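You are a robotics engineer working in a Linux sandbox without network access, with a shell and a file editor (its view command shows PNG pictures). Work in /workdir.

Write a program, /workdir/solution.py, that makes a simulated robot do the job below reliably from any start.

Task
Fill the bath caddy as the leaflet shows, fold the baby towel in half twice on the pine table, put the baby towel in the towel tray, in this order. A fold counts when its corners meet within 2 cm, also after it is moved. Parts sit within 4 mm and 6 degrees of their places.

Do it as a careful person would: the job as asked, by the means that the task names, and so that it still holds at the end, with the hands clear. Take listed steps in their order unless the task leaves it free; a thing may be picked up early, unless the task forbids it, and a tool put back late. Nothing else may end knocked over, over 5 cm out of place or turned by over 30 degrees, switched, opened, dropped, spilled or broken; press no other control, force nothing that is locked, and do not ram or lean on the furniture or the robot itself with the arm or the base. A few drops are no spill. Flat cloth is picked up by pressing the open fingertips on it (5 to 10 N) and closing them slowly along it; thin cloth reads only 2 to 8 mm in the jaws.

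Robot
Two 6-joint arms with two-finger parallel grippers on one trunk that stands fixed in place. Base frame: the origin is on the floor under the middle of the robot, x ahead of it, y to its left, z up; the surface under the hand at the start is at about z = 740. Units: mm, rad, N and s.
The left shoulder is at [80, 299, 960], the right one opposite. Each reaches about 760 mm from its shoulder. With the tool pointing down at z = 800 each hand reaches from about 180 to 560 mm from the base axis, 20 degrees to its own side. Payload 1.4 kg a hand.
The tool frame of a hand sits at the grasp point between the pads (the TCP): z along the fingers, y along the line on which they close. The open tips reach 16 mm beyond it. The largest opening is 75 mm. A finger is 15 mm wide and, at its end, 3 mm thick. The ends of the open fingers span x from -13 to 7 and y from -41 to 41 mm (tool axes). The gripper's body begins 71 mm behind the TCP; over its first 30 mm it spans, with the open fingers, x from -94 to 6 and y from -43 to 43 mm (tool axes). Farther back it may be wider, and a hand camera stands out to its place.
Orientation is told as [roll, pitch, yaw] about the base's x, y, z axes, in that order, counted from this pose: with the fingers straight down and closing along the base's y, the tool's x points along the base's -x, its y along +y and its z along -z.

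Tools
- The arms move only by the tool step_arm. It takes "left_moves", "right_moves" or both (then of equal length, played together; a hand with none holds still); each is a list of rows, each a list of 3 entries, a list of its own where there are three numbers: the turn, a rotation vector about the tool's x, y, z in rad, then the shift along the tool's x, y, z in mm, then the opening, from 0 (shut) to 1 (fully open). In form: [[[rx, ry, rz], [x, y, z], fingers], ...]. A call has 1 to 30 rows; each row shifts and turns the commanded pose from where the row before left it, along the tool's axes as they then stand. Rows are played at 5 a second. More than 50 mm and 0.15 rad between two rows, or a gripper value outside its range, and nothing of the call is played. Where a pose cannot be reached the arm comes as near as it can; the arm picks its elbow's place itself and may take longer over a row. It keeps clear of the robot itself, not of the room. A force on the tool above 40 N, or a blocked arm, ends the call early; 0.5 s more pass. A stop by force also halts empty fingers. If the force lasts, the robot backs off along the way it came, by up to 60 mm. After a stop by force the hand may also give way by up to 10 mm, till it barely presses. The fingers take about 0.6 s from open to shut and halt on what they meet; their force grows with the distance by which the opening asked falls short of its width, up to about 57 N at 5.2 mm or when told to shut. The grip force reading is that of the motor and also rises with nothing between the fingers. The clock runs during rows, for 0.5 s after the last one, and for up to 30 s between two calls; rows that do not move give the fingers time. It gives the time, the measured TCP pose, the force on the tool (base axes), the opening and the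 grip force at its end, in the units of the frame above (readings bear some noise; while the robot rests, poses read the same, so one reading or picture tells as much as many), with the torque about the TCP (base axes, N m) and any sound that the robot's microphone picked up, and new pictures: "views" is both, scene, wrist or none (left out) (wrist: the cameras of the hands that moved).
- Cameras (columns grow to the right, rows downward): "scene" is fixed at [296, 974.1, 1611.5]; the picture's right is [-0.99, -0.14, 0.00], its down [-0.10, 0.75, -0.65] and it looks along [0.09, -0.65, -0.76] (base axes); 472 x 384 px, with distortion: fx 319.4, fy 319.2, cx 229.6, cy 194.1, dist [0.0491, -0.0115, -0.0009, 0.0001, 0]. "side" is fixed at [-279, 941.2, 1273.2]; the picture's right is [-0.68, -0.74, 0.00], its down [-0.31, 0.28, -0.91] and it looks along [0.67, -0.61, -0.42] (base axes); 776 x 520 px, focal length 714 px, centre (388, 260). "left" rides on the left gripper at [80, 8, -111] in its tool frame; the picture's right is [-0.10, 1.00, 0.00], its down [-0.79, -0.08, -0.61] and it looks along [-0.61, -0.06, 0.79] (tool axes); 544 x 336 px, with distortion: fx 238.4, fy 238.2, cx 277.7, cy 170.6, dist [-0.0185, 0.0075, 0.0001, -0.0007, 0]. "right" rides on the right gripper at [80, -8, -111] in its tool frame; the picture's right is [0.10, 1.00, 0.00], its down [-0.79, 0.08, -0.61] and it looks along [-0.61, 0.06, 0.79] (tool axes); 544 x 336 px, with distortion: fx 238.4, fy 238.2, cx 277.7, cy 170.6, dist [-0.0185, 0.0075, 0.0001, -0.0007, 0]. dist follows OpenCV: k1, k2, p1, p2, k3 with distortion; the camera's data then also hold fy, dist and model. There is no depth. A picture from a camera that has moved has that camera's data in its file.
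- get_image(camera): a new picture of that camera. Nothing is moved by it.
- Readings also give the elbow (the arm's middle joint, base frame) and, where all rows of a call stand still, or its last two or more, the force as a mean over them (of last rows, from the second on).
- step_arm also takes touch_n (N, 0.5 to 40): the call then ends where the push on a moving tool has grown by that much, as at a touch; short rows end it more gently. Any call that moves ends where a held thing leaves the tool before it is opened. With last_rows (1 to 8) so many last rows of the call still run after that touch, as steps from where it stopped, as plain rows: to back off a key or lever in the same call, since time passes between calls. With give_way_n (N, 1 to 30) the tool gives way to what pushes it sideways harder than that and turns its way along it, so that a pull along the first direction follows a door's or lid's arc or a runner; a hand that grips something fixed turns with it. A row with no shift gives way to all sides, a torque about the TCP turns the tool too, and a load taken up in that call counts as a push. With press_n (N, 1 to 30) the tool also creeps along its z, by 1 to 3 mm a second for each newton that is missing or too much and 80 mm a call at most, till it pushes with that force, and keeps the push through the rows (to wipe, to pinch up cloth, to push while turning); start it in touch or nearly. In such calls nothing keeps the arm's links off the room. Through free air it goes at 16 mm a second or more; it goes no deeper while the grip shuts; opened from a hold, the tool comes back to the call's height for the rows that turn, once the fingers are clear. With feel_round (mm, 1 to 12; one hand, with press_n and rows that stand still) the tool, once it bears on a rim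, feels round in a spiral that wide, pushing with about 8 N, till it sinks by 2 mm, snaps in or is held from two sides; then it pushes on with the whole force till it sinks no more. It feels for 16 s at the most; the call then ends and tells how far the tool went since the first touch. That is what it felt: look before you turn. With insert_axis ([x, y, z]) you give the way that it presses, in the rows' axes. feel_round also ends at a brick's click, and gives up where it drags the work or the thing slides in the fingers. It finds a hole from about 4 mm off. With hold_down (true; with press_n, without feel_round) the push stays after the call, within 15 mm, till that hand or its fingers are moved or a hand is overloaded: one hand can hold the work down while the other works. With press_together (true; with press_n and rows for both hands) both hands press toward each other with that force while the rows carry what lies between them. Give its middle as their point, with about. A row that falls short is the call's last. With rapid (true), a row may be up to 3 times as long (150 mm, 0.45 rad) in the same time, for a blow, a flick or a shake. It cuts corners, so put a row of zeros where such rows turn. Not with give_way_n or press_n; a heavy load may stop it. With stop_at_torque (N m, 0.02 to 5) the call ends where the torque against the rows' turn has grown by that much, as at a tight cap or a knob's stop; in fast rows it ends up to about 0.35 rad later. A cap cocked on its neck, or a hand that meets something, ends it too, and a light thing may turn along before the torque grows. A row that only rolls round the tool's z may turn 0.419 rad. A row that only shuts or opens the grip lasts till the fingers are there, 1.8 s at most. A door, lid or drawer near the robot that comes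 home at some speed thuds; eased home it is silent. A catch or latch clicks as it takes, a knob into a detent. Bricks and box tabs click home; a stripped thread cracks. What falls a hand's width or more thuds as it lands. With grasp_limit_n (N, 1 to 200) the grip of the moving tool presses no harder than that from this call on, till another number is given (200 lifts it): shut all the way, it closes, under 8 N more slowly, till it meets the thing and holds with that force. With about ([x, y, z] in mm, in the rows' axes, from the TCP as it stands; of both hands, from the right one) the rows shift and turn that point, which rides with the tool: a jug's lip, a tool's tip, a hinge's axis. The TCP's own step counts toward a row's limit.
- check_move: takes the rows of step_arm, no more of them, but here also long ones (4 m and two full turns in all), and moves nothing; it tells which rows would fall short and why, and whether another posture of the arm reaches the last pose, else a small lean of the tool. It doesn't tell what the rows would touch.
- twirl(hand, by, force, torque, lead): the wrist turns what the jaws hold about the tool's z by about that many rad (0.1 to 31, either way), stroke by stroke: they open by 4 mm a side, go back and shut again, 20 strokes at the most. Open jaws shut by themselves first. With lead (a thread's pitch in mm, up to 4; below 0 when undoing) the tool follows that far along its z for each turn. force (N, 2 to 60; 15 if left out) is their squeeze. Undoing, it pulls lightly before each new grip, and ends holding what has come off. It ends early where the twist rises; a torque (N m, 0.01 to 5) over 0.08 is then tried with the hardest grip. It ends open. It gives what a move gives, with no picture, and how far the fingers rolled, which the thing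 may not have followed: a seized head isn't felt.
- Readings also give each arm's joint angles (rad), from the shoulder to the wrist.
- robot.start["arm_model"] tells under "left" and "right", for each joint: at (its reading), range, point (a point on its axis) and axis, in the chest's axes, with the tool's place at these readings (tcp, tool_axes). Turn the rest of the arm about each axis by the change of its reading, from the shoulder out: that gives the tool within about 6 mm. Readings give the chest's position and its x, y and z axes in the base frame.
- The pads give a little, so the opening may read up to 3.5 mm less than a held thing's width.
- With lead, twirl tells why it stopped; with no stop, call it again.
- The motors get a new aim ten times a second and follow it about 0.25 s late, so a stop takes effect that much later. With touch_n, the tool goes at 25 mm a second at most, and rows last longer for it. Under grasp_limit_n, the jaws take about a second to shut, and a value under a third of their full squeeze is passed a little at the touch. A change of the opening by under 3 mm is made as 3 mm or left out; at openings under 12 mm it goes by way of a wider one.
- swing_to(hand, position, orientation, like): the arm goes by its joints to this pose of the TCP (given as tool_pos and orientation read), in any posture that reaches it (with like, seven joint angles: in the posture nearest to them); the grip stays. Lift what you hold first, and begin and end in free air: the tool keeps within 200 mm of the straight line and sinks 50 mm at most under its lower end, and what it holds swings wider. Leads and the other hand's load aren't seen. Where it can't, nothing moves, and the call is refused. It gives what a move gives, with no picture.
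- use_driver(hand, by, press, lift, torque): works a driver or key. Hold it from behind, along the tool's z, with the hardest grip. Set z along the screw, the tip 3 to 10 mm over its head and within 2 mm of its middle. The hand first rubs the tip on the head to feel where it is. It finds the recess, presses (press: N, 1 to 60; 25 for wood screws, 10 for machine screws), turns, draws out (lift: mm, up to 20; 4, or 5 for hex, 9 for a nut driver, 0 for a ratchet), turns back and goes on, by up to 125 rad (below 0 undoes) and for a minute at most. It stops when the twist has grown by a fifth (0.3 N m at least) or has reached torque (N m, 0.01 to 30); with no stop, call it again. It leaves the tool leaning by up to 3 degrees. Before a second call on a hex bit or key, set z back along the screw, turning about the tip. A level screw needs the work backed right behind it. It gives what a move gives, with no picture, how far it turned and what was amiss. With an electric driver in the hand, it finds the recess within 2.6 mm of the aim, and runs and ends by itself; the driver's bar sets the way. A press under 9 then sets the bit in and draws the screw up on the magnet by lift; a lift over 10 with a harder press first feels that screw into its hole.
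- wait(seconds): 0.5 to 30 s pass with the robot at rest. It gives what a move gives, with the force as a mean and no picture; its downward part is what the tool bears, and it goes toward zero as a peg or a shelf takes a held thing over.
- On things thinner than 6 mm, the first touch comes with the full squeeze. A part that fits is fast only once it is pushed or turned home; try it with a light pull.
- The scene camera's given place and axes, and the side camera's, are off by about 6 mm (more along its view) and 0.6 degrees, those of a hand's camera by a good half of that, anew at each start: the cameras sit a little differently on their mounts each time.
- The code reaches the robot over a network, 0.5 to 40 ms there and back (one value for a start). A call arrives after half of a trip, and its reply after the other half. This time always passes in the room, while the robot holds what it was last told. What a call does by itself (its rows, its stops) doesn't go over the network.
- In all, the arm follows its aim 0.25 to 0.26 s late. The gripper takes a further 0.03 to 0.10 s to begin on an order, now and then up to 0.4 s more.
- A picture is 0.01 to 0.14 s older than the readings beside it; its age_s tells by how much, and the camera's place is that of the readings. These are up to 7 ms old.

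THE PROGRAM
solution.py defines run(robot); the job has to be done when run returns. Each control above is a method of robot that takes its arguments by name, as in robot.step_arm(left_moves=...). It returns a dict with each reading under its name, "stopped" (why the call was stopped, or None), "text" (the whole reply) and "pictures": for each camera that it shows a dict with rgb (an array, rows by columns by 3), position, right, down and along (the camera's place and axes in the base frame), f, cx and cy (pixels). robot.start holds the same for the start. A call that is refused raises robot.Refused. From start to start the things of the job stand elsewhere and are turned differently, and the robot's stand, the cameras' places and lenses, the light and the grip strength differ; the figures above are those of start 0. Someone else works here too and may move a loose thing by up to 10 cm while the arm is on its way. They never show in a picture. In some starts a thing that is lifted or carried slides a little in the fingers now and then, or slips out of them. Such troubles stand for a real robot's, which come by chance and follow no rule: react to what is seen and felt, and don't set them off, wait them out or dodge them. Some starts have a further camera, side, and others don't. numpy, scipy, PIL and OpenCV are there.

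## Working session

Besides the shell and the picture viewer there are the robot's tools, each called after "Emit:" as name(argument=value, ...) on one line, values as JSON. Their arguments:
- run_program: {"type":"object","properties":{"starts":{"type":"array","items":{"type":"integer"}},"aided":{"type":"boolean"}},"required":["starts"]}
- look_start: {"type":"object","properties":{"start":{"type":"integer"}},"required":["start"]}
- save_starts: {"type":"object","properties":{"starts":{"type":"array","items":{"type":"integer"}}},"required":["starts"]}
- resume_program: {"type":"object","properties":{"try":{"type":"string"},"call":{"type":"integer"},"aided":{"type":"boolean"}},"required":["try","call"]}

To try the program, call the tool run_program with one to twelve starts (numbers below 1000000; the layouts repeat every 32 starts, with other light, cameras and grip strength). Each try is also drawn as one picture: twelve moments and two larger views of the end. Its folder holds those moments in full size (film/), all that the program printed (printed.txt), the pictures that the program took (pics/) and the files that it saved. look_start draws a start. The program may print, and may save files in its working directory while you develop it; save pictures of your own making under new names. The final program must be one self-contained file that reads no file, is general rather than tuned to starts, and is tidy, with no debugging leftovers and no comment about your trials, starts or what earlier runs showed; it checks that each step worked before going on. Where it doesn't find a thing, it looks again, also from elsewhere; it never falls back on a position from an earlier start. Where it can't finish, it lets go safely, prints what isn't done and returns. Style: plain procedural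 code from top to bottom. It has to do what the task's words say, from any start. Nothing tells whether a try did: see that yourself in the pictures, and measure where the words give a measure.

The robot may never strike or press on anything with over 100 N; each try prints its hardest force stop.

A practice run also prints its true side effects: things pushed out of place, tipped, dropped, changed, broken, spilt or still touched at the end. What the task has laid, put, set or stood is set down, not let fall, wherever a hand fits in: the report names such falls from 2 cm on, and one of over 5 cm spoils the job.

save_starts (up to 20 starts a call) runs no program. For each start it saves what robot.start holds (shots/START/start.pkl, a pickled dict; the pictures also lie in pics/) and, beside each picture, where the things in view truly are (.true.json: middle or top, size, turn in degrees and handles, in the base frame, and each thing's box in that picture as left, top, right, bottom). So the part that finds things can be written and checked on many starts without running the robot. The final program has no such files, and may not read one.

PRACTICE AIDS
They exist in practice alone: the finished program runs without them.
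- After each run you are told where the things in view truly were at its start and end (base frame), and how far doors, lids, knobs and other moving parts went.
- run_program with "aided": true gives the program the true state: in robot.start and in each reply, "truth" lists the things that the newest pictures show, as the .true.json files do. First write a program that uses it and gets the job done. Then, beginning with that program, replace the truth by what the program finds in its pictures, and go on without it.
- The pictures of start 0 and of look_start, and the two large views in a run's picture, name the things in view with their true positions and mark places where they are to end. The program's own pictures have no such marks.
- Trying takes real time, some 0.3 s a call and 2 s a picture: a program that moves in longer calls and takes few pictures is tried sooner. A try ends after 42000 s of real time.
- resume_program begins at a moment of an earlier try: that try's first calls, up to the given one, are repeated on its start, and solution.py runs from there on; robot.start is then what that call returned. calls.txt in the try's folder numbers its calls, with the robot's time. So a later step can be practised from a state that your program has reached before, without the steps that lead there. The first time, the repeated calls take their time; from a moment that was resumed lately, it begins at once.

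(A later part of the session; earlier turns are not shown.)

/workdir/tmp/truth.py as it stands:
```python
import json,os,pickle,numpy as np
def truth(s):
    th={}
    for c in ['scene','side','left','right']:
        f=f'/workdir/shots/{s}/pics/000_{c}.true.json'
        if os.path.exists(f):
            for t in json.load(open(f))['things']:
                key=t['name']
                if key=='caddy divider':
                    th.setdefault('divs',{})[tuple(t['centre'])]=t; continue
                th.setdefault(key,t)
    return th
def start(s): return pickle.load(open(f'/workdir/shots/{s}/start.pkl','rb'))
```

```bash
cd /workdir && cat dev/cloth.py dev/common.py dev/tail_x.py dev/build.sh
```

```text
def tip_of(R): return np.array([7.0 if R[2,0]<-0.03 else 1.0,0,16])
def least_lean(arm,pt,yaw,margin=0.1):
    for lean in np.arange(0,1.3,0.05):
        R=tool_axes(yaw,lean)
        if all(reaches(arm,pt+h*UP-R@tip_of(R),R,margin) for h in(-12,50)): return lean
def go(arms,poses,step=30,**o):
    n=max(len(line(a,tool_pose(a),ps,step)) for a,ps in zip(arms,poses))
    return follow(*[(a,line(a,tool_pose(a),ps,step,count=n)) for a,ps in zip(arms,poses)],**o)
def fingers(arms,w,rows=1,**o):
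    return play([(a,[a.command]*(rows+1),list(np.r_[np.linspace(min(a.grip,max(a.width,w)/75),w/75,rows+1)[1:],w/75].clip(0,1))) for a in arms],**o)
def snap(robot,tag=''):
    t=TR(robot,'side')['baby towel'];P(mark(robot),tag,np.array(t['own_corners']).ravel(),t['top_z'],t.get('lies_open'),{k:v for k,v in t.items() if k not in('name','centre','corners','own_corners','top_z','lies_open','box')});return np.array(t['own_corners'],float)
def pinch(arms,pts,Rs,opening=40,depth=14,rows=16):
    ps=[pt-R@tip_of(R) for pt,R in zip(pts,Rs)]
    for a in arms: a.grip=opening/75
    go(arms,[(p+50*UP,R) for p,R in zip(ps,Rs)])
    go(arms,[(p+8*UP,R) for p,R in zip(ps,Rs)],step=10,learn=.6)
    P('miss',[miss(a,p+8*UP,R) for a,p,R in zip(arms,ps,Rs)])
    follow(*[(a,line(a,(p+8*UP,R),(p-depth*UP-0.8*depth*R[:,2]*[1,1,0],R),5,count=5)) for a,p,R in zip(arms,ps,Rs)],learn=0,rest=2)
    P('pressed',[miss(a,p,R) for a,p,R in zip(arms,ps,Rs)])
    snap(arms[0].robot,'pressed')
    try: fingers(arms,0,rows)
    except Trouble as e:
        P('STOP',e,[a.width for a in arms]);fingers(arms,0,1)
    P('width',[a.width for a in arms],[miss(a,p,R) for a,p,R in zip(arms,ps,Rs)])
    return ps
def carry(arms,paths,**o):
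    return follow(*[(a,[motors_for(a,pt-R@TIPC,R) for pt,R in path]) for a,path in zip(arms,paths)],learn=0,**o)
TIPC=np.array([1,0,12.])
def frame_of(c):
    ey=c[0]-c[1];ey[2]=0;ey/=np.linalg.norm(ey);ex=np.cross(ey,UP);o=(c[0]+c[1])/2;o[2]=740;return o,ex,ey,np.arctan2(ex[1],ex[0])
def report(c):
    o,ex,ey,yaw=frame_of(c);P('   L',(c[3]-c[0])@np.array([ex,ey,UP]).T,'R',(c[2]-c[1])@np.array([ex,ey,UP]).T)
def tips(arms): return [tool_pose(a)[0]+tool_pose(a)[1]@TIPC for a in arms]
def lean_of(a): return np.arcsin(np.clip(-tool_pose(a)[1][2,0],-1,1))
def dense(knots,step=18):
    knots=np.array(knots,float);out=[]
    for a,b in zip(knots,knots[1:]):
        n=int(np.linalg.norm((b-a)[:2])/step)+1;out+=[a+(b-a)*(k+1)/n for k in range(n)]
    return np.array(out)
def shift(arms,d,n,grips=None,**o):
    tr=[]
    for a,di in zip(arms,d if np.ndim(d)>1 else [d]*len(arms)):
        p,R=tool_pose(a);cm,_=with_leads(a,line(a,(p,R),(p+di,R),1,count=n));tr.append((a,cm,[a.grip]*n if grips is None else list(np.array(grips)/75)))
    return play(tr,**o)

def axes_for(a,pt,yaw,toward,least=0.0,margin=.08):
    for l in np.arange(least,1.3,.02):
        R=rot_z(toward)@rot_y(-l)@tool_axes(yaw-toward)
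        if reaches(a,pt-R@TIPC,R,margin): return R
    raise Trouble('no lean')
def pinch1(a,pt,R,opening,depth,steps,limit=None):
    p=pt-R@tip_of(R);a.grip=opening/75;stops=0
    move(a,p+40*UP,R);move(a,p+8*UP,R,12*UP,within=1.5,tries=2)
    def press(): follow((a,line(a,(p+3*UP,R),(p-depth*UP,R),5,count=3)),learn=0,rest=1)
    press();z=miss(a,p,R)
    o={} if limit is None else dict(grasp_limit_n=limit)
    for w in steps:
        try: play([(a,[a.command],[w/75])],**o)
        except Trouble as e:
            stops+=1;a.grip=w/75;press()
    if limit: play([(a,[a.command]*2,[0,0])],grasp_limit_n=200)
    return p,stops,z,miss(a,p,R)
def edge_grip(arms,pts,Rs,opening=36,depth=9,steps=(0,0)):
    ps=[pt-R@tip_of(R) for pt,R in zip(pts,Rs)]
    for a in arms: a.grip=opening/75
    go(arms,[(p+50*UP,R) for p,R in zip(ps,Rs)])
    go(arms,[(p+10*UP,R) for p,R in zip(ps,Rs)],step=10,learn=.6)
    def press(): follow(*[(a,line(a,(p+5*UP,R),(p-depth*(UP+.3*rot_z(heading(a,p))[:,0]),R),5,count=3)) for a,p,R in zip(arms,ps,Rs)],learn=0,rest=1)
    press();z=[miss(a,p,R) for a,p,R in zip(arms,ps,Rs)]
    for w in steps:
        try: play([(a,[a.command],[w/75]) for a in arms])
        except Trouble as e:
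            P('STOP',w,e)
    P('grip',z,[a.width for a in arms],[miss(a,p,R) for a,p,R in zip(arms,ps,Rs)])

def fold1(robot,L,Rt,side=25,far=452):
    c=snap(robot,'start');arms=[L,Rt];o,ex,ey,yaw=frame_of(c);S=(1,-1)
    pts=[c[0]+6*ex-19*ey,c[1]+6*ex+19*ey]
    for p in pts:p[2]=743
    def ax(s,yaw,scoop): return rot_z(yaw)@rot_y(-scoop)@tool_axes(-s*np.pi/2,.06)
    Rs=[ax(s,yaw,.1) for s in S]
    go(arms,[(p+200*UP+[0,s*40,0],R) for p,R,s in zip(pts,Rs,S)])
    edge_grip(arms,pts,Rs);c2=snap(robot,'pinched')
    def seg(K,tag):
        paths=[[],[]]
        for u,h,v,y in dense(K):
            for a,s,path in zip(arms,S,paths):
                pt=np.array([u,0,740+h])+[0,v,0]+rot_z(y)[:,1]*s*109
                for l in np.arange(0,1.2,.02):
                    R=ax(s,y,l)
                    if reaches(a,pt-R@TIPC,R,.08): break
                path.append((pt,R))
        carry(arms,paths);c=snap(robot,tag);P([(a.width,t-p[-1][0],p[-1][1][:,2]*100) for a,t,p in zip(arms,tips(arms),paths)]);return c
    m=np.mean(tips(arms),0);v=o[1]+side
    c=seg([[m[0],8,m[1],yaw],[m[0]-5,20,v,0],[215,25,v,0],[215,150,v,0]],'slid')
    o,ex,ey,y=frame_of(c[::-1])
    f=lambda u,h:[(o+u*ex)[0],h,(o+u*ex)[1],y]
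    seg([[215,150,v,0],f(-169,158),f(-50,46),f(-12,24)],'end')
    fingers(arms,24,1);shift(arms,30*UP,3);shift(arms,[100*UP-[70,0,0],100*UP-[70,50,0]],4)
    swing(L,motors_for(L,[300,330,1000],tool_axes(0,.1)));c=snap(robot,'up');report(c[::-1]);return c
def fold2(robot,A,inset=60,tilt=.3,inner=24,peak=122,slide=90):
    c=snap(robot,'start2');o,ex,ey,yaw=frame_of(c[::-1])
    R=rot_z(yaw)@rot_x(tilt)@tool_axes(0,0)
    pt=o-inset*ex+(-130+inner-18)*ey+4*UP
    swing(A,motors_for(A,pt+170*UP,R))
    edge_grip([A],[pt],[R]);c=snap(robot,'grip2')
    def seg2(K,tag):
        path=[]
        for v,h in dense(K):
            p=o-inset*ex+v*ey+h*UP;path.append((p,axes_for(A,p,yaw,heading(A,p),0.05)))
        carry([A],[path]);c=snap(robot,tag);P(A.width,tips([A])[0]-path[-1][0],path[-1][1][:,2]*100);return c
    c=seg2([[-122,12],[-122,40],[-slide-15,peak-5]],'slid2')
    vf=((c[0]+c[3])/2-o)@ey;P(vf)
    seg2([[-slide-15,peak-5],[vf-130,peak]],'top2')
    seg2([[vf-130,peak],[vf-45,50],[vf-12,34]],'end2')
    fingers([A],26,1);shift([A],30*UP,3);shift([A],120*UP+[-40,-150,0],4);c=snap(robot,'up');P((c-c[3])@np.array([ex,ey,UP]).T)

def fold2b(robot,A,K,inset=82,tilt=.3,inner=26,snaps=()):
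    c=snap(robot,'start2');o,ex,ey,yaw=frame_of(c[::-1])
    R=rot_z(yaw)@rot_x(tilt)@tool_axes(0,0)
    pt=o-inset*ex+(-130+inner-18)*ey+4*UP
    swing(A,motors_for(A,pt+170*UP,R))
    edge_grip([A],[pt],[R]);c=snap(robot,'grip2')
    lay2(robot,A,(o,ex,ey,yaw),K,inset)
def lay2(robot,A,F,K,inset):
    o,ex,ey,yaw=F
    for k in range(len(K)-1):
        path=[]
        for v,h,roll in dense(K[k:k+2]):
            p=o-inset*ex+v*ey+h*UP
            for l in np.arange(0,1.3,.02):
                hd=heading(A,p);R=rot_z(hd)@rot_y(-l)@rot_z(yaw-hd)@rot_x(roll)@tool_axes(0,0)
                if reaches(A,p-R@TIPC,R,.08): break
            path.append((p,R))
        carry([A],[path]);c=snap(robot,'k%d'%k);P(A.width,tips([A])[0]-path[-1][0],path[-1][1][:,2]*100)
    fingers([A],26,1);shift([A],30*UP,3);shift([A],120*UP+[-40,-150,0],4);c=snap(robot,'up');P((c-c[3])@np.array([ex,ey,UP]).T)

def pairmax(c): return max(np.linalg.norm((a-b)[:2]) for a in c for b in c)
def to_tray(robot,A,inner=28,tilt=.3,opening=50,depth=9,lay=None):
    T=TR(robot,'side');t=T['baby towel'];P(t);tray=TR(robot,'scene')['towel tray']
    c=np.array(t['own_corners'],float);box=np.array(t['corners'],float)
    yaw=0.0;ex,ey=rot_z(yaw)[:,0],rot_z(yaw)[:,1]
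    ymin=np.sort(box[:,1])[:2].mean();xm=box[:,0].mean()
    pt=np.array([xm,ymin+inner-opening/2,744.])
    for l in np.arange(0,1.3,.02):
        hd=heading(A,pt);R=rot_z(hd)@rot_y(-l)@rot_z(yaw-hd)@rot_x(max(tilt-l*np.sin(hd-yaw),0))@tool_axes(0,0)
        if reaches(A,pt-R@TIPC,R,.1) and reaches(A,pt+170*UP,R,.05): break
    P('lean',l,R[:,2]*100);tilt=max(tilt-l*np.sin(hd-yaw),0)
    swing(A,motors_for(A,pt+170*UP,R))
    edge_grip([A],[pt],[R],opening=opening,depth=depth);c=snap(robot,'grip3');P(pairmax(c))
    def way(K,o,yaw,tag):
        path=[]
        for v,h,roll in dense(K):
            p=o+v*rot_z(yaw)[:,1]+h*UP
            for l in np.arange(0,1.3,.02):
                hd=heading(A,p);R=rot_z(hd)@rot_y(-l)@rot_z(yaw-hd)@rot_x(roll)@tool_axes(0,0)
                if reaches(A,p-R@TIPC,R,.08): break
            path.append((p,R))
        carry([A],[path]);c=snap(robot,tag);P(A.width,pairmax(c))
    o=np.array([xm,ymin,740.])
    way([[5,10,tilt],[40,80,0]],o,yaw,'l1');way([[40,80,0],[70,200,0]],o,yaw,'l2')
    ty=np.radians(tray['yaw']+90);o2=np.array(tray['top'],float)
    R=tool_axes(ty,0);move(A,o2+rot_z(ty)@[0,35,200],R);c=snap(robot,'over');P(pairmax(c))
    K=lay or [[35,200,0],[35,135,0],[-20,80,0],[-62,26,0]]
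    for k in range(len(K)-1): way(K[k:k+2],o2,ty,'d%d'%k)
    fingers([A],A.width+22,1);shift([A],40*UP,3);shift([A],120*UP+[-40,-150,0],4);c=snap(robot,'up');P(pairmax(c),(np.array(TR(robot,'side')['baby towel']['corners'])-o2)@rot_z(ty))

def lean_axes(A,p,yaw,inward,tilt,high=0):
    """closing along inward (unit xy), tips tilted at least tilt toward it"""
    for l in np.arange(0,1.3,.02):
        hd=heading(A,p);h=rot_z(hd)[:,0];extra=max(tilt-l*(h@inward),0)
        R=rot(l*np.cross(h,UP)+extra*np.cross(inward,UP))@tool_axes(yaw,0)
        if reaches(A,p-R@TIPC,R,.08) and reaches(A,p+high*UP,R,.05): return R
    raise Trouble('lean')
def to_tray2(robot,A,edge='right',off=0,inner=28,tilt=.3,opening=50,depth=9,up=None,lay=None):
    T=TR(robot,'side');t=T['baby towel'];tray=TR(robot,'scene')['towel tray']
    c=np.array(t['own_corners'],float);box=np.array(t['corners'],float)
    if edge=='right':
        o=np.array([box[:,0].mean()+off,np.sort(box[:,1])[:2].mean(),740.]);a=np.pi/2;ln=130
    else:
        o=np.array([np.sort(box[:,0])[:2].mean(),box[:,1].mean()+off,740.]);a=0;ln=165
    yaw=0 if edge=='right' else np.pi/2
    e=rot_z(a)[:,0]
    pt=o+(inner-opening/2)*e+4*UP;R=lean_axes(A,pt,yaw,e,tilt,170);P(R[:,2]*100)
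    swing(A,motors_for(A,pt+170*UP,R))
    edge_grip([A],[pt],[R],opening=opening,depth=depth);c=snap(robot,'grip3');P(pairmax(c))
    def way(K,o,turn,tag):
        path=[];e=rot_z(a+turn)[:,0]
        for v,h,roll in dense(K):
            p=o+v*e+h*UP;path.append((p,lean_axes(A,p,yaw+turn,e,roll)))
        carry([A],[path]);c=snap(robot,tag);P(A.width,pairmax(c))
    way([[5,10,tilt],[40,80,0]],o,0,'l1');way([[40,80,0],[70,ln+70,0]],o,0,'l2')
    ty=np.radians(tray['yaw']+90);o2=np.array(tray['top'],float)+rot_z(ty)@([off,0,0] if edge=='right' else [0,off,0])
    e=rot_z(a+ty)[:,0];s=ln/2-20
    move(A,o2+s*e+(ln+70)*UP,tool_axes(yaw+ty,0));c=snap(robot,'over');P(pairmax(c))
    K=[[s,ln+70,0],[s,ln+5,0],[-10,ln*.6,0],[-ln/2+14,26,0]]
    for k in range(len(K)-1): way(K[k:k+2],o2,ty,'d%d'%k)
    fingers([A],A.width+22,1);shift([A],40*UP,3);shift([A],120*UP+[-40,-150,0],4);c=snap(robot,'up');P(pairmax(c),(np.array(TR(robot,'side')['baby towel']['corners'])-tray['top'])@rot_z(ty))

def lay_tray(robot,A,off,K):
    tray=TR(robot,'scene')['towel tray'];ty=np.radians(tray['yaw']+90);o2=np.array(tray['top'],float)+rot_z(ty)@[off,0,0];e=rot_z(ty)[:,1]
    def ps(v,h,roll): p=o2+v*e+h*UP;return p,lean_axes(A,p,ty,e,roll)
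    p,R=ps(*K[0]);swing(A,motors_for(A,p-R@TIPC,R));c=snap(robot,'over')
    for k in range(len(K)-1):
        carry([A],[[ps(*x) for x in dense(K[k:k+2])]]);c=snap(robot,'d%d'%k);P(A.width,pairmax(c))
    fingers([A],A.width+22,1);shift([A],40*UP,3);shift([A],120*UP+[-40,-150,0],4);c=snap(robot,'up');P(pairmax(c),(np.array(TR(robot,'side')['baby towel']['corners'])-tray['top'])@rot_z(ty))

def rel(c,yaw=0): return ((c[[0,1,2]]-c[3])@rot_z(yaw))[:,:2].ravel()
def drag_tray(robot,A,inner=28,tilt=.3,opening=50,depth=9,h=48):
    t=TR(robot,'side')['baby towel'];tray=TR(robot,'scene')['towel tray']
    box=np.array(t['corners'],float);P(rel(np.array(t['own_corners'])))
    o=np.array([box[:,0].mean(),np.sort(box[:,1])[:2].mean(),740.]);e=np.array([0,1.,0])
    pt=o+(inner-opening/2)*e+4*UP;R=lean_axes(A,pt,0,e,tilt,170)
    swing(A,motors_for(A,pt+170*UP,R))
    edge_grip([A],[pt],[R],opening=opening,depth=depth);c=snap(robot,'grip3');P(rel(c))
    ty=np.radians(tray['yaw']+90);o2=np.array(tray['top'],float);o2[2]=740
    W=lambda v,h,roll:[*(o2+v*rot_z(ty)[:,1])[:2],h,ty,roll]
    K=[[*o[:2],8,0,tilt],[o[0],o[1]-15,18,0,tilt],W(135,25,tilt),W(100,h,tilt),W(30,h,tilt),W(-25,h-5,tilt),W(-62,22,.2)]
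    for k in range(len(K)-1):
        path=[]
        for x,y,hh,yaw,roll in dense(K[k:k+2]):
            p=np.array([x,y,740+hh]);path.append((p,lean_axes(A,p,yaw,rot_z(yaw)[:,1],roll)))
        carry([A],[path]);c=snap(robot,'d%d'%k);P(A.width,rel(c,yaw),pairmax(c))
    fingers([A],A.width+22,1);shift([A],40*UP,3);shift([A],120*UP+[-40,-150,0],4);c=snap(robot,'up');P(rel(c,ty),pairmax(c),(np.array(TR(robot,'side')['baby towel']['corners'])-tray['top'])@rot_z(ty))

import pickle,time,sys,json
sys.path.insert(0,'/workdir/tmp')
np.set_printoptions(precision=1,suppress=True,linewidth=220)
_f=open('log.txt','w')
def P(*a): print(*a,file=_f,flush=True)
def TR(robot,cam='scene'):
    r=robot.get_image(camera=cam);return {t['name']:t for t in r['truth']}
def save_state(robot,L,Rt,extra=None):
    pickle.dump(([{k:v for k,v in vars(a).items() if k!='robot'} for a in(L,Rt)],extra),open('state.pkl','wb'))
def load_state(robot,path):
    d,extra=pickle.load(open(path,'rb'));[x.setdefault('tilt',np.eye(3)) for x in d];return Record(robot=robot,**d[0]),Record(robot=robot,**d[1]),extra
def setup(robot):
    L,Rt=new_arm(robot,'left'),new_arm(robot,'right')
    swing(Rt,motors_for(Rt,[300,-330,1000],tool_axes(0,.1)))
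    cad=find_caddy(L);cad=calibrate(L,cad,[100,100,300],8)
    swing(L,motors_for(L,[200,600,1000],tool_axes(1.1,0)))
    c2=calibrate(Rt,cad,[.5,.5,2],7)
    swing(Rt,motors_for(Rt,[300,-330,1000],tool_axes(0,.1)))
    return L,Rt,cad
def corners(robot,cam='side'):
    t=TR(robot,cam)['baby towel'];return np.array(t['own_corners'],float)
def jac(arm):
    p,R,points,axes=chain(arm,arm.q);return np.vstack([np.cross(axes,p-points).T,axes.T])
class Cap(BaseException): pass
class Counted:
    cap=1e9
    def __init__(s,r,n=0): s.r=r;s.n=n;s.start=r.start;s.Refused=r.Refused;s.arms=None;s.extra=None
    def __getattr__(s,k):
        f=getattr(s.r,k)
        def g(**kw):
            if s.n>s.cap: raise Cap()
            s.n+=1;s.last=f(**kw);return s.last
        return g
def mark(robot):
    pickle.dump(([{k:v for k,v in vars(a).items() if k!='robot'} for a in robot.arms],robot.extra),open('state%d.pkl'%robot.n,'wb'));return robot.n
def resume(robot,run,n):
    import os
    robot=Counted(robot,n);f='/workdir/runs/%s/state%d.pkl'%(run,n)
    L,Rt,robot.extra=load_state(robot,f if os.path.exists(f) else '/workdir/runs/%s/state.pkl'%run);robot.arms=[L,Rt];return robot,L,Rt
def run(robot):
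    robot=Counted(robot);G.robot=robot;L,Rt,cad=setup(robot);robot.arms=[L,Rt];robot.cap=1050
    world=robot.extra=Record(caddy=cad,things=leaflet_parts(),leaflet=None,stands={},doubted=True)
    try:
        for t in world.things:
            try: fill_in(L,world,t)
            except Exception: P(traceback.format_exc()[-400:])
        if all(t.placed for t in world.things):
            try: fill_caddy(L,world)
            except Exception: P(traceback.format_exc()[-400:])
    except Cap: P('Error: CAP')
    robot.cap=1e9
    G.truth=robot.get_image(camera='scene').get('truth',[])
    for t in world.things: P('END',t.name,t.placed,in_caddy_true(t))
    swing(L,motors_for(L,[300,330,1000],tool_axes(0,.1)));P('mark',mark(robot))
#!/bin/bash
# build.sh [tail files...] : concatenates src parts and dev tails into solution.py
cd /workdir; cat src/p*.py "$@" > solution.py; python3 -c "import ast;ast.parse(open('/workdir/solution.py').read())"; cat src/p*.py > dev/lib.py
```

```bash
cd /workdir && cat dev/spy.py; ls tmp dev runs | head -200; cat tmp/data.py tmp/h1.py tmp/vv.py tmp/st.py
```

```text
# ---- dev logging by wrapping
import functools,traceback
NAMES={'first divider':'caddy divider','second divider':'caddy divider','soap':'baby soap','duck':'little duck','thermometer':'bath thermometer','hairbrush':'baby hairbrush'}
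G=Record(robot=None,truth=[],world=None,pic=0)
def true_of(thing,near=None):
    c=[t for t in G.truth if t['name']==NAMES.get(thing.name,thing.name)]
    if not c: return None
    return min(c,key=lambda t:np.linalg.norm(np.array(t['centre'])-near)) if near is not None else c[0]
def centre_of(thing):
    pts=np.vstack([p for p,_ in thing.parts]);c=pts.max(0)/2+(0.5 if 'jar' in thing.name else -.5 if 'brush' in thing.name else .2 if 'divider' in thing.name else 0)
    return c*[0,0,1]+([3,0,0] if 'brush' in thing.name else 0)
def err(thing,pose):
    if pose is None: return 'None'
    c=placed(centre_of(thing),pose);t=true_of(thing,c)
    if t is None: return 'notruth'
    e=c-t['centre'];s='e%.0f,%.0f,%.0f'%tuple(e)
    if thing.alike<3: s+=' y%.0f'%np.degrees(wrap(yaw_of(pose[1])-np.radians(t['yaw']),2*np.pi/thing.alike))
    return s+' t%.0f/%s'%(np.degrees(np.arccos(min(pose[1][2,2],1))),t.get('tilt'))
def in_caddy_true(thing):
    c=[t for t in G.truth if t['name']=='bath caddy']
    if not c: return 'nocaddy'
    c=c[0];cp=(np.array([*c['centre'][:2],740.]),rot_z(np.radians(c['yaw'])));pl=place_of(cp,thing);w=placed(centre_of(thing),pl);t=true_of(thing,w)
    if t is None: return 'unseen'
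    return 'TRUE off %s yaw %.0f tilt %s'%((t['centre']-w)@cp[1],np.degrees(wrap(np.radians(t['yaw']-c['yaw']),2*np.pi/thing.alike)) if thing.alike<3 else 0,t.get('tilt'))
def spy(name,after=None,before=None):
    f=globals()[name]
    @functools.wraps(f)
    def g(*a,**k):
        if before: before(*a,**k)
        r=f(*a,**k)
        if after: after(r,*a,**k)
        return r
    globals()[name]=g
LASTFIT=[]
def _look(r,arm):
    G.truth=G.robot.last.get('truth',[]);G.view=r;r.n=G.robot.n
    if KEEP: pickle.dump((pack(r),G.truth),open('v%d.pkl'%r.n,'wb'))
KEEP=True
def pack(v):
    d={k:x for k,x in vars(v).items() if k in('rgb','hidden','p','R','focal','centre','dist','tool','angles')};d['rgb']=cv2.imencode('.png',v.rgb)[1];d['hidden']=cv2.imencode('.png',v.hidden.astype(np.uint8))[1];return d
spy('look',_look)
spy('fit_outline',lambda r,*a,**k:LASTFIT.append('s%.2f n%d'%r[1:]))
spy('fit_caddy',lambda r,*a,**k:LASTFIT.append('cs%.2f n%d'%r[1:3]))
V=1
def _refit(r,views,world,thing,*a):
    if thing is G.thing or r<.3: P('  refit',G.robot.n,thing.name,'%.2f'%r,LASTFIT[-1],err(thing,thing.pose))
G.thing=None
spy('refit',_refit)
spy('see_in_hand',lambda r,view,world,thing,grasp,held:P('  SLID' if r[1] else '  hand',G.robot.n,LASTFIT[-2:],err(thing,compose(view.tool,r[0])),'d',r[0][0]-held[0],rot_vector(r[0][1]@held[1].T)*1e3,'w',G.robot.arms[0].width),lambda *a:LASTFIT.clear())
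spy('likeliest_error',lambda r,ray,misses,rim:P('  AIM',r,len(misses)) if misses else None)
def _sb(arm,p,R,about,depth): G.m0=miss(arm,p,R,about)
spy('sink',lambda r,arm,p,R,about,depth:P('  SINK',G.robot.n,'h %.1f'%(depth-1+r[2]),'miss',G.m0,'at',r[:2],'end',-miss(arm,p,R,about)[:2]),_sb)
spy('see_caddy',lambda r,view,world,caddy,*a:P('  caddy',LASTFIT[-1],(r[0]-caddy[0],rot_vector(r[1]@caddy[1].T)*1e3)))
spy('move',lambda r,arm,p,R,back=None,**k:P('  move',G.robot.n,r) if back is not None and np.linalg.norm(r)>2 else None)
def _nm(r,arm,world,thing):
    m,pl=r;G.thing=m;P('PLAN',G.robot.n,m.name,'final' if pl.final else pl.goal[0],'c%.0f'%pl.cost,pl.grasp.key[:2],'l%.1f'%LEANS[pl.grasp.key[2]],m.pose[0])
spy('next_move',_nm)
spy('pick_up',lambda r,arm,world,thing,grasp:P(' picked',G.robot.n,r is not None,'w',arm.width,LASTFIT[-1:],None if r is None else (placed(thing.pose[0],invert(tool_pose(arm)))-r[0])))
spy('let_go',None,lambda arm,world,thing,grasp:P(' letgo',G.robot.n,'z %.1f'%(thing.pose[0][2]-744),G.robot.last.get(arm.hand+'_force')))
spy('sits_right',lambda r,views,world,thing:P(' SITS' if len(views)==1 else ' FINAL',G.robot.n,thing.name,r,LASTFIT[-1],None if thing.pose is None else (placed(centre_of(thing),compose(invert(world.caddy),thing.pose))-thing.place-centre_of(thing),round(np.degrees(wrap(yaw_of(thing.pose[1])-yaw_of(world.caddy[1])))),'t%.0f'%np.degrees(np.arccos(min(thing.pose[1][2,2],1)))),in_caddy_true(thing)))
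def _survey(r,arm,world):
    G.truth=G.robot.get_image(camera='scene').get('truth',[])
    P('survey',G.robot.n,[(t.name[:5],err(t,t.pose)) for t in world.things if not t.placed],world.leaflet[0])
spy('survey',_survey)
spy('fill_in',None,lambda arm,world,thing:P('==',thing.name,'mark',mark(G.robot)))
def started(robot):
    import os,glob
    G.robot=robot
def auto_resume(robot):
    """find the state file of the resumed moment from RESUME table"""
    import glob,os
    p=np.array(robot.start['left_tool_pos']);best=None
    for run,n in RESUME:
        r,L,Rt=resume(robot,run,n);d=np.linalg.norm(forward(as_drawn(L),L.q)[0]-p)
        if best is None or d<best[0]: best=(d,r,L,Rt,run,n)
    P('resumed',best[0],best[4:]);G.robot=best[1]
    for a in best[2:4]: a.robot=best[1]
    return best[1:4]
_follow=follow
def follow(*tracks,**k):
    r=_follow(*tracks,**k);arm,ps=tracks[0]
    if arm.hand=='left' and G.thing is not None:
        e=forward(arm,ps[-1]+arm.offsets)[0]-tool_pose(arm)[0]
        if k.get('settle'): print(json.dumps([G.robot.n,list(ps[-1]),list(ps[-5]),list(arm.q),list(arm.command),list(gear_angles(arm)),list(e)]),file=_g,flush=True)
    return r
_g=open('land.txt','w')

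spy('recover',None,lambda arm,world:P('RECOVER',G.robot.n,G.thing.name,str(sys.exc_info()[1])[:90],tool_pose(arm)[0],[(t['centre'],t.get('tilt'),t.get('yaw')) for t in G.robot.get_image(camera='scene').get('truth',[]) if t['name']==NAMES.get(G.thing.name,G.thing.name)]))

spy('regain_command',None,lambda arm,reply:P('REGAIN',G.robot.n,arm.hand,reply['stopped'],(arm.command-arm.q)*1e3))
dev:
__pycache__
arm0.py
build.sh
cadfit.py
cam0.py
cloth.py
common.py
errfit.py
kin.py
lib.py
spy.py
t_cal.py
t_err.py
t_err2.py
t_err3.py
tail_geo.py
tail_l.py
tail_nudge.py
tail_x.py

runs:
003_start9
004_start0
005_start0
006_start0
006_start11
006_start9
007_start2
008_start2
009_start2
010_start2
011_start2
012_start2
013_start2
014_start25
015_start25
016_start25
017_start25
018_start10
019_start10
020_start10
021_start10
022_start10
023_start10
024_start10
025_start10
026_start10
027_start10
028_start10
029_start10
030_start10
031_start10
032_start10
033_start10
034_start10
035_start10
036_start10
037_start10
038_start10
039_start10
040_start10
041_start10
042_start10
043_start10
044_start16
044_start18
044_start31
044_start34
044_start35
044_start38
044_start40
044_start43
044_start44
044_start52
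044_start53
044_start60
045_start10
046_start10
046_start34
047_start10
047_start34
047_start35
048_start35
049_start10
049_start34
049_start35
050_start10
050_start11
050_start12
050_start23
050_start35
050_start6
050_start8
050_start9
051_start11
051_start12
051_start13
051_start15
051_start22
051_start23
051_start6
051_start8

tmp:
a.png
b.png
b1.py
b2.py
brv.pkl
c1.py
c2.py
cad.pkl
crop.sh
d1.py
d2.py
data.py
e1.py
e10.py
e11.py
e12.py
e2.py
e3.py
e4.py
e5.py
e6.py
e7.py
e8.py
e9.py
ed.py
f1.pkl
f1.py
f2.py
f3.py
f3_0.pkl
f3_1.pkl
f4.py
f5.py
f6.py
g1.py
g2.py
h1.py
h2.py
hv16.pkl
hv18.pkl
hv31.pkl
hv34.pkl
hv35.pkl
hv38.pkl
hv40.pkl
hv43.pkl
hv44.pkl
hv52.pkl
hv53.pkl
hv60.pkl
k0.py
k1.py
k2.py
k3.py
k_049_start34.pkl
k_050_start10.pkl
k_050_start11.pkl
k_050_start12.pkl
k_050_start23.pkl
k_050_start35.pkl
k_050_start6.pkl
k_050_start8.pkl
k_050_start9.pkl
l1.py
last.sh
lg.sh
mont.py
o1.txt
o2.txt
ov.py
ov2.py
ov3.py
picks.pkl
prof.pkl
seg.sh
sh1.py
sh2.py
shapefit.py
st.py
t1.py
t2.py
t3.py
t4.py
t5.py
t6.py
t7.py
t8.py
t9.py
truth.py
vv.py
x_diag.py
x_fold1.py
x_fold2.py
x_nearfar.py
z1.py
import sys,pickle,glob,json,cv2,numpy as np,os
sys.path[:0]=['/workdir/tmp','/workdir/dev']
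from lib import *
from truth import truth,start
np.set_printoptions(precision=2,suppress=True,linewidth=200)
NAME={'yellow':'bath foam bottle','blue':'shampoo bottle','pink':'body milk bottle','green':'massage oil bottle','soap':'baby soap','jar':'cream jar','duck':'little duck','brush':'baby hairbrush','thermometer':'bath thermometer'}
def unpack(d):
    d=dict(d);d['rgb']=cv2.imdecode(d['rgb'],1);d['hidden']=cv2.imdecode(d['hidden'],0)>0;return Record(**d)
def pack(v):
    d={k:x for k,x in vars(v).items() if k in('rgb','hidden','p','R','focal','centre','dist','tool','angles')};d['rgb']=cv2.imencode('.png',v.rgb)[1];d['hidden']=cv2.imencode('.png',v.hidden.astype(np.uint8))[1];return d
def pose_of(t,name=''):
    R=rot_z(np.radians(t['yaw']));p=np.array([*t['centre'][:2],t['foot_top_z'][0]],float)
    if 'hairbrush' in t['name']: p-=R[:,0]*3
    return p,R
def poses(s):
    T=truth(s%32);o={k:pose_of(T[n]) for k,n in NAME.items() if n in T}
    for i,d in enumerate(T['divs'].values()): o['divider%d'%i]=pose_of(d)
    o['caddy']=pose_of(T['bath caddy']);return o
def pic(f):
    j=json.load(open(f[:-4]+'.json'));j['rgb']=cv2.imread(f)[...,::-1];return view_of(j)
def hand_views(s):
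    f='/workdir/tmp/hv%d.pkl'%s
    if not os.path.exists(f):
        d='/workdir/runs/044_start%d'%s;st=pickle.load(open(glob.glob(d+'/state*.pkl')[0],'rb'));L=Record(**st[0][0]);cad=st[1];out=[]
        for g in sorted(glob.glob(d+'/pics/*_left.png'))[1:10]:
            v=pic(g);v.hidden=gripper_mask(v.rgb);R=v.R@L.given_mount[1].T;p=v.p-R@L.given_mount[0]
            q=inverse(L,p+L.shift,R)
            if q is None: continue
            p,R=forward(L,q+L.offsets);v.p,v.R=p+R@L.mount[0],R@L.mount[1];v.tool=(p,R)
            (pc,Rc),sh,n,_=fit_caddy(v,cad,[4,4,4,8,8,8],(8,6,4,2,2))
            if sh>.7:
                T=cad[1]@Rc.T;v.p,v.R=cad[0]+T@(v.p-pc),T@v.R;out.append(pack(v))
        V=pickle.load(open(d+'/views.pkl','rb'))[0];out+=[V[k] for k in V if k[0]=='s']
        pickle.dump(out,open(f,'wb'))
    return [unpack(d) for d in pickle.load(open(f,'rb'))]
STARTS=[34,35,38,40,43,44,16,18,52,53,60,31]
from data import *
for s in range(32):
    T=truth(s);t=T['baby towel'];c=np.array(t['own_corners'])[:,:2];e=T['pine table']['top'][0]-390
    tr=T['towel tray'];R=rot_z(np.radians(tr['yaw']));tc=np.array([[x*108,y*88,0] for x in(-1,1) for y in(-1,1)])@R.T+tr['top']
    P=poses(s);b=P['brush'];bc=placed(np.array([[x,y,0] for x in(-22,22) for y in(-21,83)]),b);cc=placed(np.array([[x,y,0] for x in(-133,133) for y in(-71,71)]),P['caddy'])
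    k=bc[:,1].argmin();j=cc[:,1].argmin();i=tc[:,1].argmax()
    print(s,'edge %d near %d y %d..%d yaw %d | block %d,%d caddy %d,%d | tray %d,%d y%d top %d,%d'%(e,c[:2,0].mean(),c[1,1],c[0,1],np.degrees(np.arctan2(c[1,0]-c[0,0],c[0,1]-c[1,1])),*bc[k,:2],*cc[j,:2],*tr['top'][:2],tr['yaw']+90,*tc[i,:2]))
from ov import *
ims=[]
for a in sys.argv[1:]:
    run,n=a.split(':')[:2];run='050_start'+run if len(run)<3 else run
    ns=sorted(int(f.split('/v')[-1][:-4]) for f in glob.glob('/workdir/runs/%s/v*.pkl'%run));n=max(k for k in ns if k<=int(n))
    v,T=load(run,n);im=v.rgb[...,::-1].copy();cv2.putText(im,'%s:%d'%(run[-7:],n),(5,15),0,.5,(0,0,255));ims.append(im)
cv2.imwrite('/workdir/tmp/a.png',mont(ims,min(3,len(ims)),500))
import sys,glob,re
for d in sorted(glob.glob('/workdir/runs/%s*'%sys.argv[1])):
    out=[];n=0
    for l in open(d+'/log.txt'):
        if l.startswith('PLAN'):
            w=l.split();name=(w[3] if w[2]=='bath' else w[2])[:4];out.append(' %s@%s%s'%(name,w[1],'' if 'final' in l else '>')+' '+re.search(r' c(\d+)',l).group(0).strip()+re.search(r' l-?[\d.]+',l).group(0).strip()+':');n=0
        elif l.startswith('  SINK'): out.append('.')
        elif l.startswith('  SLID'): out.append('S')
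        elif l.startswith(' picked') and 'False' in l: out.append('M')
        elif l.startswith(' SITS') and 'False' in l: out.append('X')
        elif l.startswith(' FINAL') and 'False' in l: out.append(' FX'+l.split()[2])
        elif l.startswith('RECOVER'): out.append('R')
        elif l.startswith('REGAIN'): out.append('G')
        elif 'Trouble:' in l or 'Error' in l: out.append(' !'+l.split(':',1)[1].strip()[:30])
    print(d[-7:],re.sub(r'\.{5,}',lambda m:'(%d)'%len(m.group(0)),''.join(out)))
```

```bash
cd /workdir && python3 tmp/h1.py; python3 - <<'E'
import sys;sys.path.insert(0,'tmp')
from data import *
t=truth(0)
print(t['baby towel']);print(t['towel tray']);print(list(t))
E
```

```text
0 edge 205 near 264 y -84..175 yaw 0 | block 266,185 caddy 591,210 | tray 487,-239 y13 top 548,-113
1 edge 205 near 274 y -73..186 yaw 2 | block 292,189 caddy 465,181 | tray 474,-237 y3 top 556,-124
2 edge 205 near 264 y -101..159 yaw 0 | block 350,183 caddy 530,182 | tray 483,-239 y-10 top 415,-117
3 edge 205 near 267 y -184..74 yaw 4 | block 420,230 caddy 458,85 | tray 447,-371 y37 top 452,-231
4 edge 205 near 220 y -66..191 yaw -2 | block 233,184 caddy 598,196 | tray 491,-267 y33 top 505,-128
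5 edge 205 near 290 y -60..198 yaw 0 | block 315,230 caddy 400,193 | tray 469,-257 y10 top 536,-135
6 edge 205 near 242 y -81..178 yaw 0 | block 334,189 caddy 528,217 | tray 469,-255 y-2 top 384,-143
7 edge 205 near 286 y -25..234 yaw -2 | block 263,307 caddy 388,275 | tray 418,-204 y-20 top 372,-72
8 edge 305 near 322 y -51..207 yaw 4 | block 372,256 caddy 630,275 | tray 477,-176 y-11 top 411,-53
9 edge 205 near 272 y -95..164 yaw 0 | block 372,192 caddy 403,208 | tray 494,-277 y21 top 537,-144
10 edge 255 near 272 y -26..233 yaw -2 | block 290,332 caddy 438,275 | tray 416,-143 y5 top 494,-27
11 edge 255 near 259 y -122..138 yaw 0 | block 412,174 caddy 535,217 | tray 526,-322 y-26 top 494,-186
12 edge 155 near 192 y -31..228 yaw 0 | block 280,286 caddy 550,267 | tray 343,-177 y-20 top 297,-45
13 edge 205 near 257 y -76..183 yaw 0 | block 292,194 caddy 454,194 | tray 503,-244 y-16 top 448,-115
14 edge 205 near 239 y -89..170 yaw 0 | block 325,203 caddy 388,225 | tray 365,-214 y-7 top 290,-96
15 edge 155 near 192 y -81..178 yaw 0 | block 221,190 caddy 385,222 | tray 398,-196 y6 top 474,-79
16 edge 205 near 217 y -98..161 yaw 4 | block 331,183 caddy 388,225 | tray 419,-216 y-2 top 334,-104
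17 edge 205 near 242 y -131..128 yaw 0 | block 248,168 caddy 464,143 | tray 455,-301 y2 top 539,-189
18 edge 155 near 215 y 19..279 yaw 1 | block 189,290 caddy 543,283 | tray 381,-110 y14 top 440,16
19 edge 305 near 406 y -67..192 yaw -1 | block 416,205 caddy 488,225 | tray 543,-216 y-13 top 481,-90
20 edge 255 near 307 y -212..48 yaw 0 | block 374,164 caddy 494,63 | tray 532,-398 y28 top 558,-261
21 edge 155 near 245 y -133..126 yaw 3 | block 276,197 caddy 338,175 | tray 383,-286 y-29 top 358,-148
22 edge 205 near 275 y -34..225 yaw 0 | block 396,235 caddy 438,253 | tray 518,-165 y21 top 561,-32
23 edge 205 near 281 y -83..176 yaw 3 | block 232,200 caddy 384,183 | tray 462,-248 y-19 top 413,-117
24 edge 155 near 251 y -72..187 yaw 0 | block 210,205 caddy 436,242 | tray 394,-265 y0 top 306,-157
25 edge 205 near 222 y -77..182 yaw 0 | block 242,188 caddy 389,224 | tray 354,-211 y-6 top 277,-94
26 edge 205 near 253 y -23..236 yaw 3 | block 322,296 caddy 527,244 | tray 490,-232 y-30 top 467,-94
27 edge 205 near 227 y -66..193 yaw 2 | block 348,208 caddy 389,211 | tray 480,-247 y12 top 543,-123
28 edge 205 near 306 y -142..117 yaw 1 | block 256,177 caddy 519,199 | tray 457,-313 y-4 top 376,-199
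29 edge 205 near 258 y -131..128 yaw -2 | block 238,172 caddy 385,159 | tray 485,-285 y-27 top 455,-148
30 edge 255 near 313 y -142..116 yaw 6 | block 366,178 caddy 476,145 | tray 545,-323 y-8 top 472,-203
31 edge 255 near 307 y -19..240 yaw 2 | block 406,310 caddy 438,275 | tray 560,-205 y31 top 579,-67
{'name': 'baby towel', 'centre': [433.0, 47.0, 745.0], 'corners': [[602.0, 167.0, 743.0], [263.0, 175.0, 743.0], [266.0, -84.0, 743.0], [602.0, -59.0, 743.0]], 'top_z': 770.0, 'own_corners': [[263.0, 175.0, 743.0], [266.0, -84.0, 743.0], [602.0, -59.0, 743.0], [602.0, 167.0, 743.0]], 'lies_open': 0.95, 'box': [179, 137, 272, 184]}
{'name': 'towel tray', 'top': [487.0, -239.0, 744.0], 'size': [176.0, 216.0], 'yaw': -77.0}
['bath caddy', 'bath foam bottle', 'shampoo bottle', 'body milk bottle', 'massage oil bottle', 'divs', 'baby soap', 'cream jar', 'little duck', 'baby hairbrush', 'bath thermometer', 'baby towel', 'pine table', 'towel tray', 'brush block']
```

View /workdir/start0/pics/000_side.png

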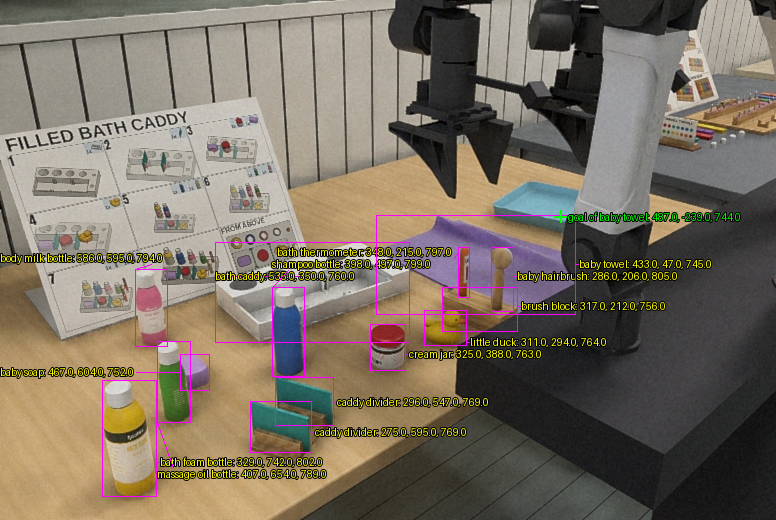

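```bash
cd /workdir && ls runs/042_start10 runs/042_start10/pics | head -60; cat runs/042_start10/log.txt; cat runs/035_start10/log.txt; cat runs/036_start10/log.txt; cat tmp/last.sh tmp/ov.py tmp/mont.py tmp/ed.py
```

```text
runs/042_start10:
calls.txt
film
film.png
log.txt
pics
printed.txt
solution.py
state100.pkl
state102.pkl
state104.pkl
state106.pkl
state108.pkl
state110.pkl
state112.pkl
state116.pkl

runs/042_start10/pics:
115_side.json
115_side.png
116_side.json
116_side.png
117_scene.json
117_scene.png
125_side.json
125_side.png
127_side.json
127_side.png
129_side.json
129_side.png
131_side.json
131_side.png
134_side.json
134_side.png
136_side.json
136_side.png
138_side.json
138_side.png
142_side.json
142_side.png
143_side.json
143_side.png
[ 4. -9.  5. 12.  0. -9.]
grip [array([ 1.3, -2.2, -3.2])] [7.8] [array([-1.2, -8.3, -3.1])]
100 grip3 [473. 222. 749. 474. 244. 743. 470. 222. 765. 468. 231. 743.] 777.0 0.27 {}
[ 5. -9.  6. 13.  2. -9.]
102 d0 [479. 198. 749. 481. 221. 743. 476. 200. 765. 475. 207. 743.] 780.0 0.27 {}
7.5 [ 4. -9.  6. 14.  1. -7.] 23.08679276123039
104 d1 [476.  90. 749. 476. 113. 743. 473.  90. 765. 471.  99. 743.] 778.0 0.27 {}
7.5 [ 4.2 -9.4  6.2 13.5  1.2 -9.1] 23.194827009486403
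106 d2 [480.  50. 749. 481.  74. 743. 478.  51. 765. 475.  59. 743.] 801.0 0.26 {}
7.5 [ 4.2 -9.4  7.3 14.4  2.3 -8.2] 24.020824298928627
108 d3 [483. -21. 766. 482.  -4. 747. 483. -16. 784. 477. -13. 743.] 801.0 0.25 {}
7.5 [ 5.3 -8.5  5.8  8.5  5.7 -3.5] 17.029386365926403
110 d4 [488. -77. 754. 487. -45. 771. 490. -70. 769. 482. -63. 747.] 798.0 0.26 {}
7.5 [  4.8 -14.5   6.5  17.5   7.4  -7.7] 32.01562118716424
112 d5 [ 496. -104.  753.  495.  -72.  747.  497.  -98.  768.  490.  -89.  747.] 783.0 0.27 {}
7.3 [  4.7 -15.5   6.5  16.5   6.2  -9.6] 32.01562118716424
116 up [ 496. -103.  753.  495.  -72.  747.  499. -100.  767.  490.  -89.  747.] 775.0 0.28 {}
[  4.8 -14.5   6.5  16.5   8.  -11.7] 31.016124838541646 [[ 85.   64.8   3. ]
 [-73.1  59.6  31. ]
 [-86.6 -60.7   5. ]
 [ 72.4 -78.6   8. ]]
55 start [278. 233. 743. 266. -26. 743. 602. -21. 743. 616. 205. 743.] 770.0 0.96 {}
grip [array([ 3.7, -1.6, -0.7]), array([-0.1,  2.1,  1.8])] [2.6, 2.7] [array([-7.4, -5.3, -2.2]), array([-1.7, -0.8,  0.3])]
62 pinched [293. 238. 742. 272. -16. 742. 583. -48. 743. 602. 210. 743.] 755.0 0.95 {}
64 slid [219. 261. 882. 218.   7. 884. 462. -21. 743. 469. 237. 743.] 897.0 0.75 {}
[(2.6, array([ 4.1,  0.6, -0.3]), array([  0. ,  -6. , -99.8])), (2.6, array([7. , 1.9, 0.1]), array([  0. ,   6. , -99.8]))]
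66 end [458. 237. 759. 449. -13. 760. 474. -21. 743. 467. 239. 743.] 772.0 0.51 {}
[(2.6, array([ 0.6, -3.2,  1.9]), array([ -0.2,  -6. , -99.8])), (2.6, array([ 1.6,  2. , -0.6]), array([  0.2,   6. , -99.8]))]
71 up [471. 232. 750. 476. -18. 758. 474. -21. 743. 466. 239. 743.] 758.0 0.51 {}
   L [ 4.8 -7.2  7. ] R [ 2.1  2.9 15. ]
72 start2 [471. 232. 750. 476. -18. 758. 474. -21. 743. 466. 239. 743.] 758.0 0.51 {}
grip [array([-2.3, -5.4, -1.1])] [3.1] [array([-1.4, -7. , -2.7])]
79 grip2 [472. 230. 750. 473. -13. 763. 467. -21. 743. 467. 237. 743.] 766.0 0.5 {}
81 slid2 [475. 200. 750. 472.  16. 859. 464. -12. 839. 470. 207. 743.] 866.0 0.42 {}
3.1 [-0.2  2.9 -4.8] [  3.8   3.2 -99.9]
94.37841132127633
83 top2 [476. 197. 750. 465.  72. 868. 458.  52. 852. 471. 204. 743.] 869.0 0.35 {}
3.1 [-4.6 -1.8 -5.4] [ 11.6  12.3 -98.6]
85 end2 [476. 199. 750. 470. 198. 797. 456. 176. 795. 471. 205. 743.] 797.0 0.25 {}
3.1 [5.4 2.9 4.6] [ 23.1  32.5 -91.7]
89 up [475. 199. 749. 476. 222. 749. 467. 203. 765. 471. 205. 743.] 784.0 0.27 {}
[[ 3.8 -6.1  6. ]
 [ 5.5 16.8  6. ]
 [-4.1 -1.9 22. ]
 [ 0.   0.   0. ]]
72 start2 [471. 232. 750. 476. -18. 758. 474. -21. 743. 466. 239. 743.] 758.0 0.51 {}
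grip [array([ 0.4, -3.1,  0.1])] [4.6] [array([ 1.1, -3.6, -2.4])]
79 grip2 [471. 222. 750. 469. -31. 756. 470. -28. 743. 467. 232. 743.] 769.0 0.5 {}
81 k0 [471. 224. 750. 460.  18. 826. 461.  15. 813. 466. 233. 743.] 826.0 0.4 {}
4.1 [0.1 9.2 4.7] [   0.    0. -100.]
83 k1 [471. 224. 750. 450.  65. 872. 452.  62. 861. 466. 233. 743.] 872.0 0.31 {}
4.1 [-2.  -3.6 -6.9] [ 12.5  15.5 -98. ]
85 k2 [471. 224. 750. 447. 129. 830. 451. 124. 818. 466. 233. 743.] 830.0 0.28 {}
4.1 [-1.3 -4.2 -3.8] [ 19.   27.4 -94.3]
87 k3 [472. 225. 750. 443. 182. 807. 450. 174. 794. 468. 234. 743.] 807.0 0.25 {}
4.1 [ 0.2 -7.  -3.5] [ 23.6  37.6 -89.6]
91 up [473. 226. 749. 474. 247. 743. 469. 226. 764. 469. 235. 743.] 772.0 0.28 {}
[[ 3.7 -9.1  6. ]
 [ 5.4 11.8  0. ]
 [-0.3 -9.  21. ]
 [ 0.   0.   0. ]]
#!/bin/bash
# last.sh [cols width glob] : log of the newest run and a montage of its pictures
d=$(ls -d /workdir/runs/* | sort | tail -1); echo $d; cat $d/log.txt 2>/dev/null
if [ -n "$1" ]; then cd $d/pics; python3 /workdir/tmp/mont.py /workdir/tmp/a.png $1 $2 $(ls $3 | grep -v '^000_' | tail -${4:-16}); fi
from data import *
from mont import mont
NAMES={'first divider':'caddy divider','second divider':'caddy divider','soap':'baby soap','duck':'little duck','thermometer':'bath thermometer','hairbrush':'baby hairbrush'}
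def load(run,n):
    d,T=pickle.load(open(glob.glob('/workdir/runs/%s*/v%d.pkl'%(run,n))[0],'rb'));return balance(unpack(d)),T
def thing(name): return [t for t in leaflet_parts() if name in t.name][0]
def centre_of(thing):
    pts=np.vstack([p for p,_ in thing.parts]);c=pts.max(0)/2+(0.5 if 'jar' in thing.name else -.5 if 'brush' in thing.name else .2 if 'divider' in thing.name else 0)
    return c*[0,0,1]+([3,0,0] if 'brush' in thing.name else 0)
def true_pose(t,T,v):
    c=[x for x in T if x['name']==NAMES.get(t.name,t.name)]
    if not c: return None
    x=min(c,key=lambda x:np.linalg.norm(x['centre']-v.tool[0]));R=rot_z(np.radians(x['yaw']));return np.array(x['centre'])-R@centre_of(t),R
def draw(v,t,poses,z=4,size=(500,420),screens=None):
    im=cv2.resize(v.rgb[...,::-1],None,fx=z,fy=z,interpolation=cv2.INTER_CUBIC)
    for pose,col in zip(poses,[(0,0,255),(0,255,0),(255,0,0)]):
        for pts,px,out,c in outline(v,t.parts,pose,screens):
            for q in px: cv2.circle(im,np.int32((q+.5)*z-.5).tolist(),1,col,-1)
    c=project(v,placed(centre_of(t),poses[0]))[0]*z
    return cv2.getRectSubPix(im,size,(float(c[0]),float(c[1])))
if __name__=='__main__':
    ims=[]
    for a in sys.argv[2:]:
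        n,name=a.split(':');v,T=load(sys.argv[1],int(n));t=thing(name);p=true_pose(t,T,v)
        f=fit_outline([v],t.parts,p,freedom(p,[5,5,3],[5,5,50]),None)
        print(a,f[0][0]-p[0],f[1:]);ims.append(draw(v,t,[p,f[0]]))
    cv2.imwrite('/workdir/tmp/a.png',mont(ims,4))
import cv2,sys,numpy as np
def mont(ims,cols,w=None):
    if w is None: w=max(i.shape[1] for i in ims)
    ims=[cv2.resize(i,(w,int(i.shape[0]*w/i.shape[1])),interpolation=cv2.INTER_AREA if i.shape[1]>w else cv2.INTER_CUBIC) for i in ims]
    h=max(i.shape[0] for i in ims)
    rows=(len(ims)+cols-1)//cols
    o=np.zeros((rows*h,cols*w,3),np.uint8)
    for k,i in enumerate(ims): o[k//cols*h:k//cols*h+i.shape[0],k%cols*w:k%cols*w+w]=i
    return o
if __name__=='__main__':
    out,cols,w=sys.argv[1],int(sys.argv[2]),int(sys.argv[3])
    ims=[]
    for f in sys.argv[4:]:
        i=cv2.imread(f)
        i=cv2.resize(i,(w,int(i.shape[0]*w/i.shape[1])),interpolation=cv2.INTER_AREA if i.shape[1]>w else cv2.INTER_CUBIC)
        cv2.putText(i,'/'.join(f.split('/')[-3:]),(3,14),0,0.45,(0,0,255),1); ims.append(i)
    cv2.imwrite(out,mont(ims,cols,w))

import re
def sub(f,a,b,n=1):
    f='/workdir/src/'+f+'.py' if '/' not in f else f
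    s=open(f).read();assert s.count(a)>=1,(f,a);open(f,'w').write(s.replace(a,b) if n==0 else s.replace(a,b,n))
def subdef(f,name,new):
    f='/workdir/src/'+f+'.py' if '/' not in f else f
    s=open(f).read();a=s.index('def %s('%name);m=re.search(r'\n\n\n',s[a:]);b=a+m.start() if m else len(s.rstrip('\n'))
    open(f,'w').write(s[:a]+new.strip('\n')+s[b:] if new.strip() else s[:a]+s[b:].lstrip('\n'))
```

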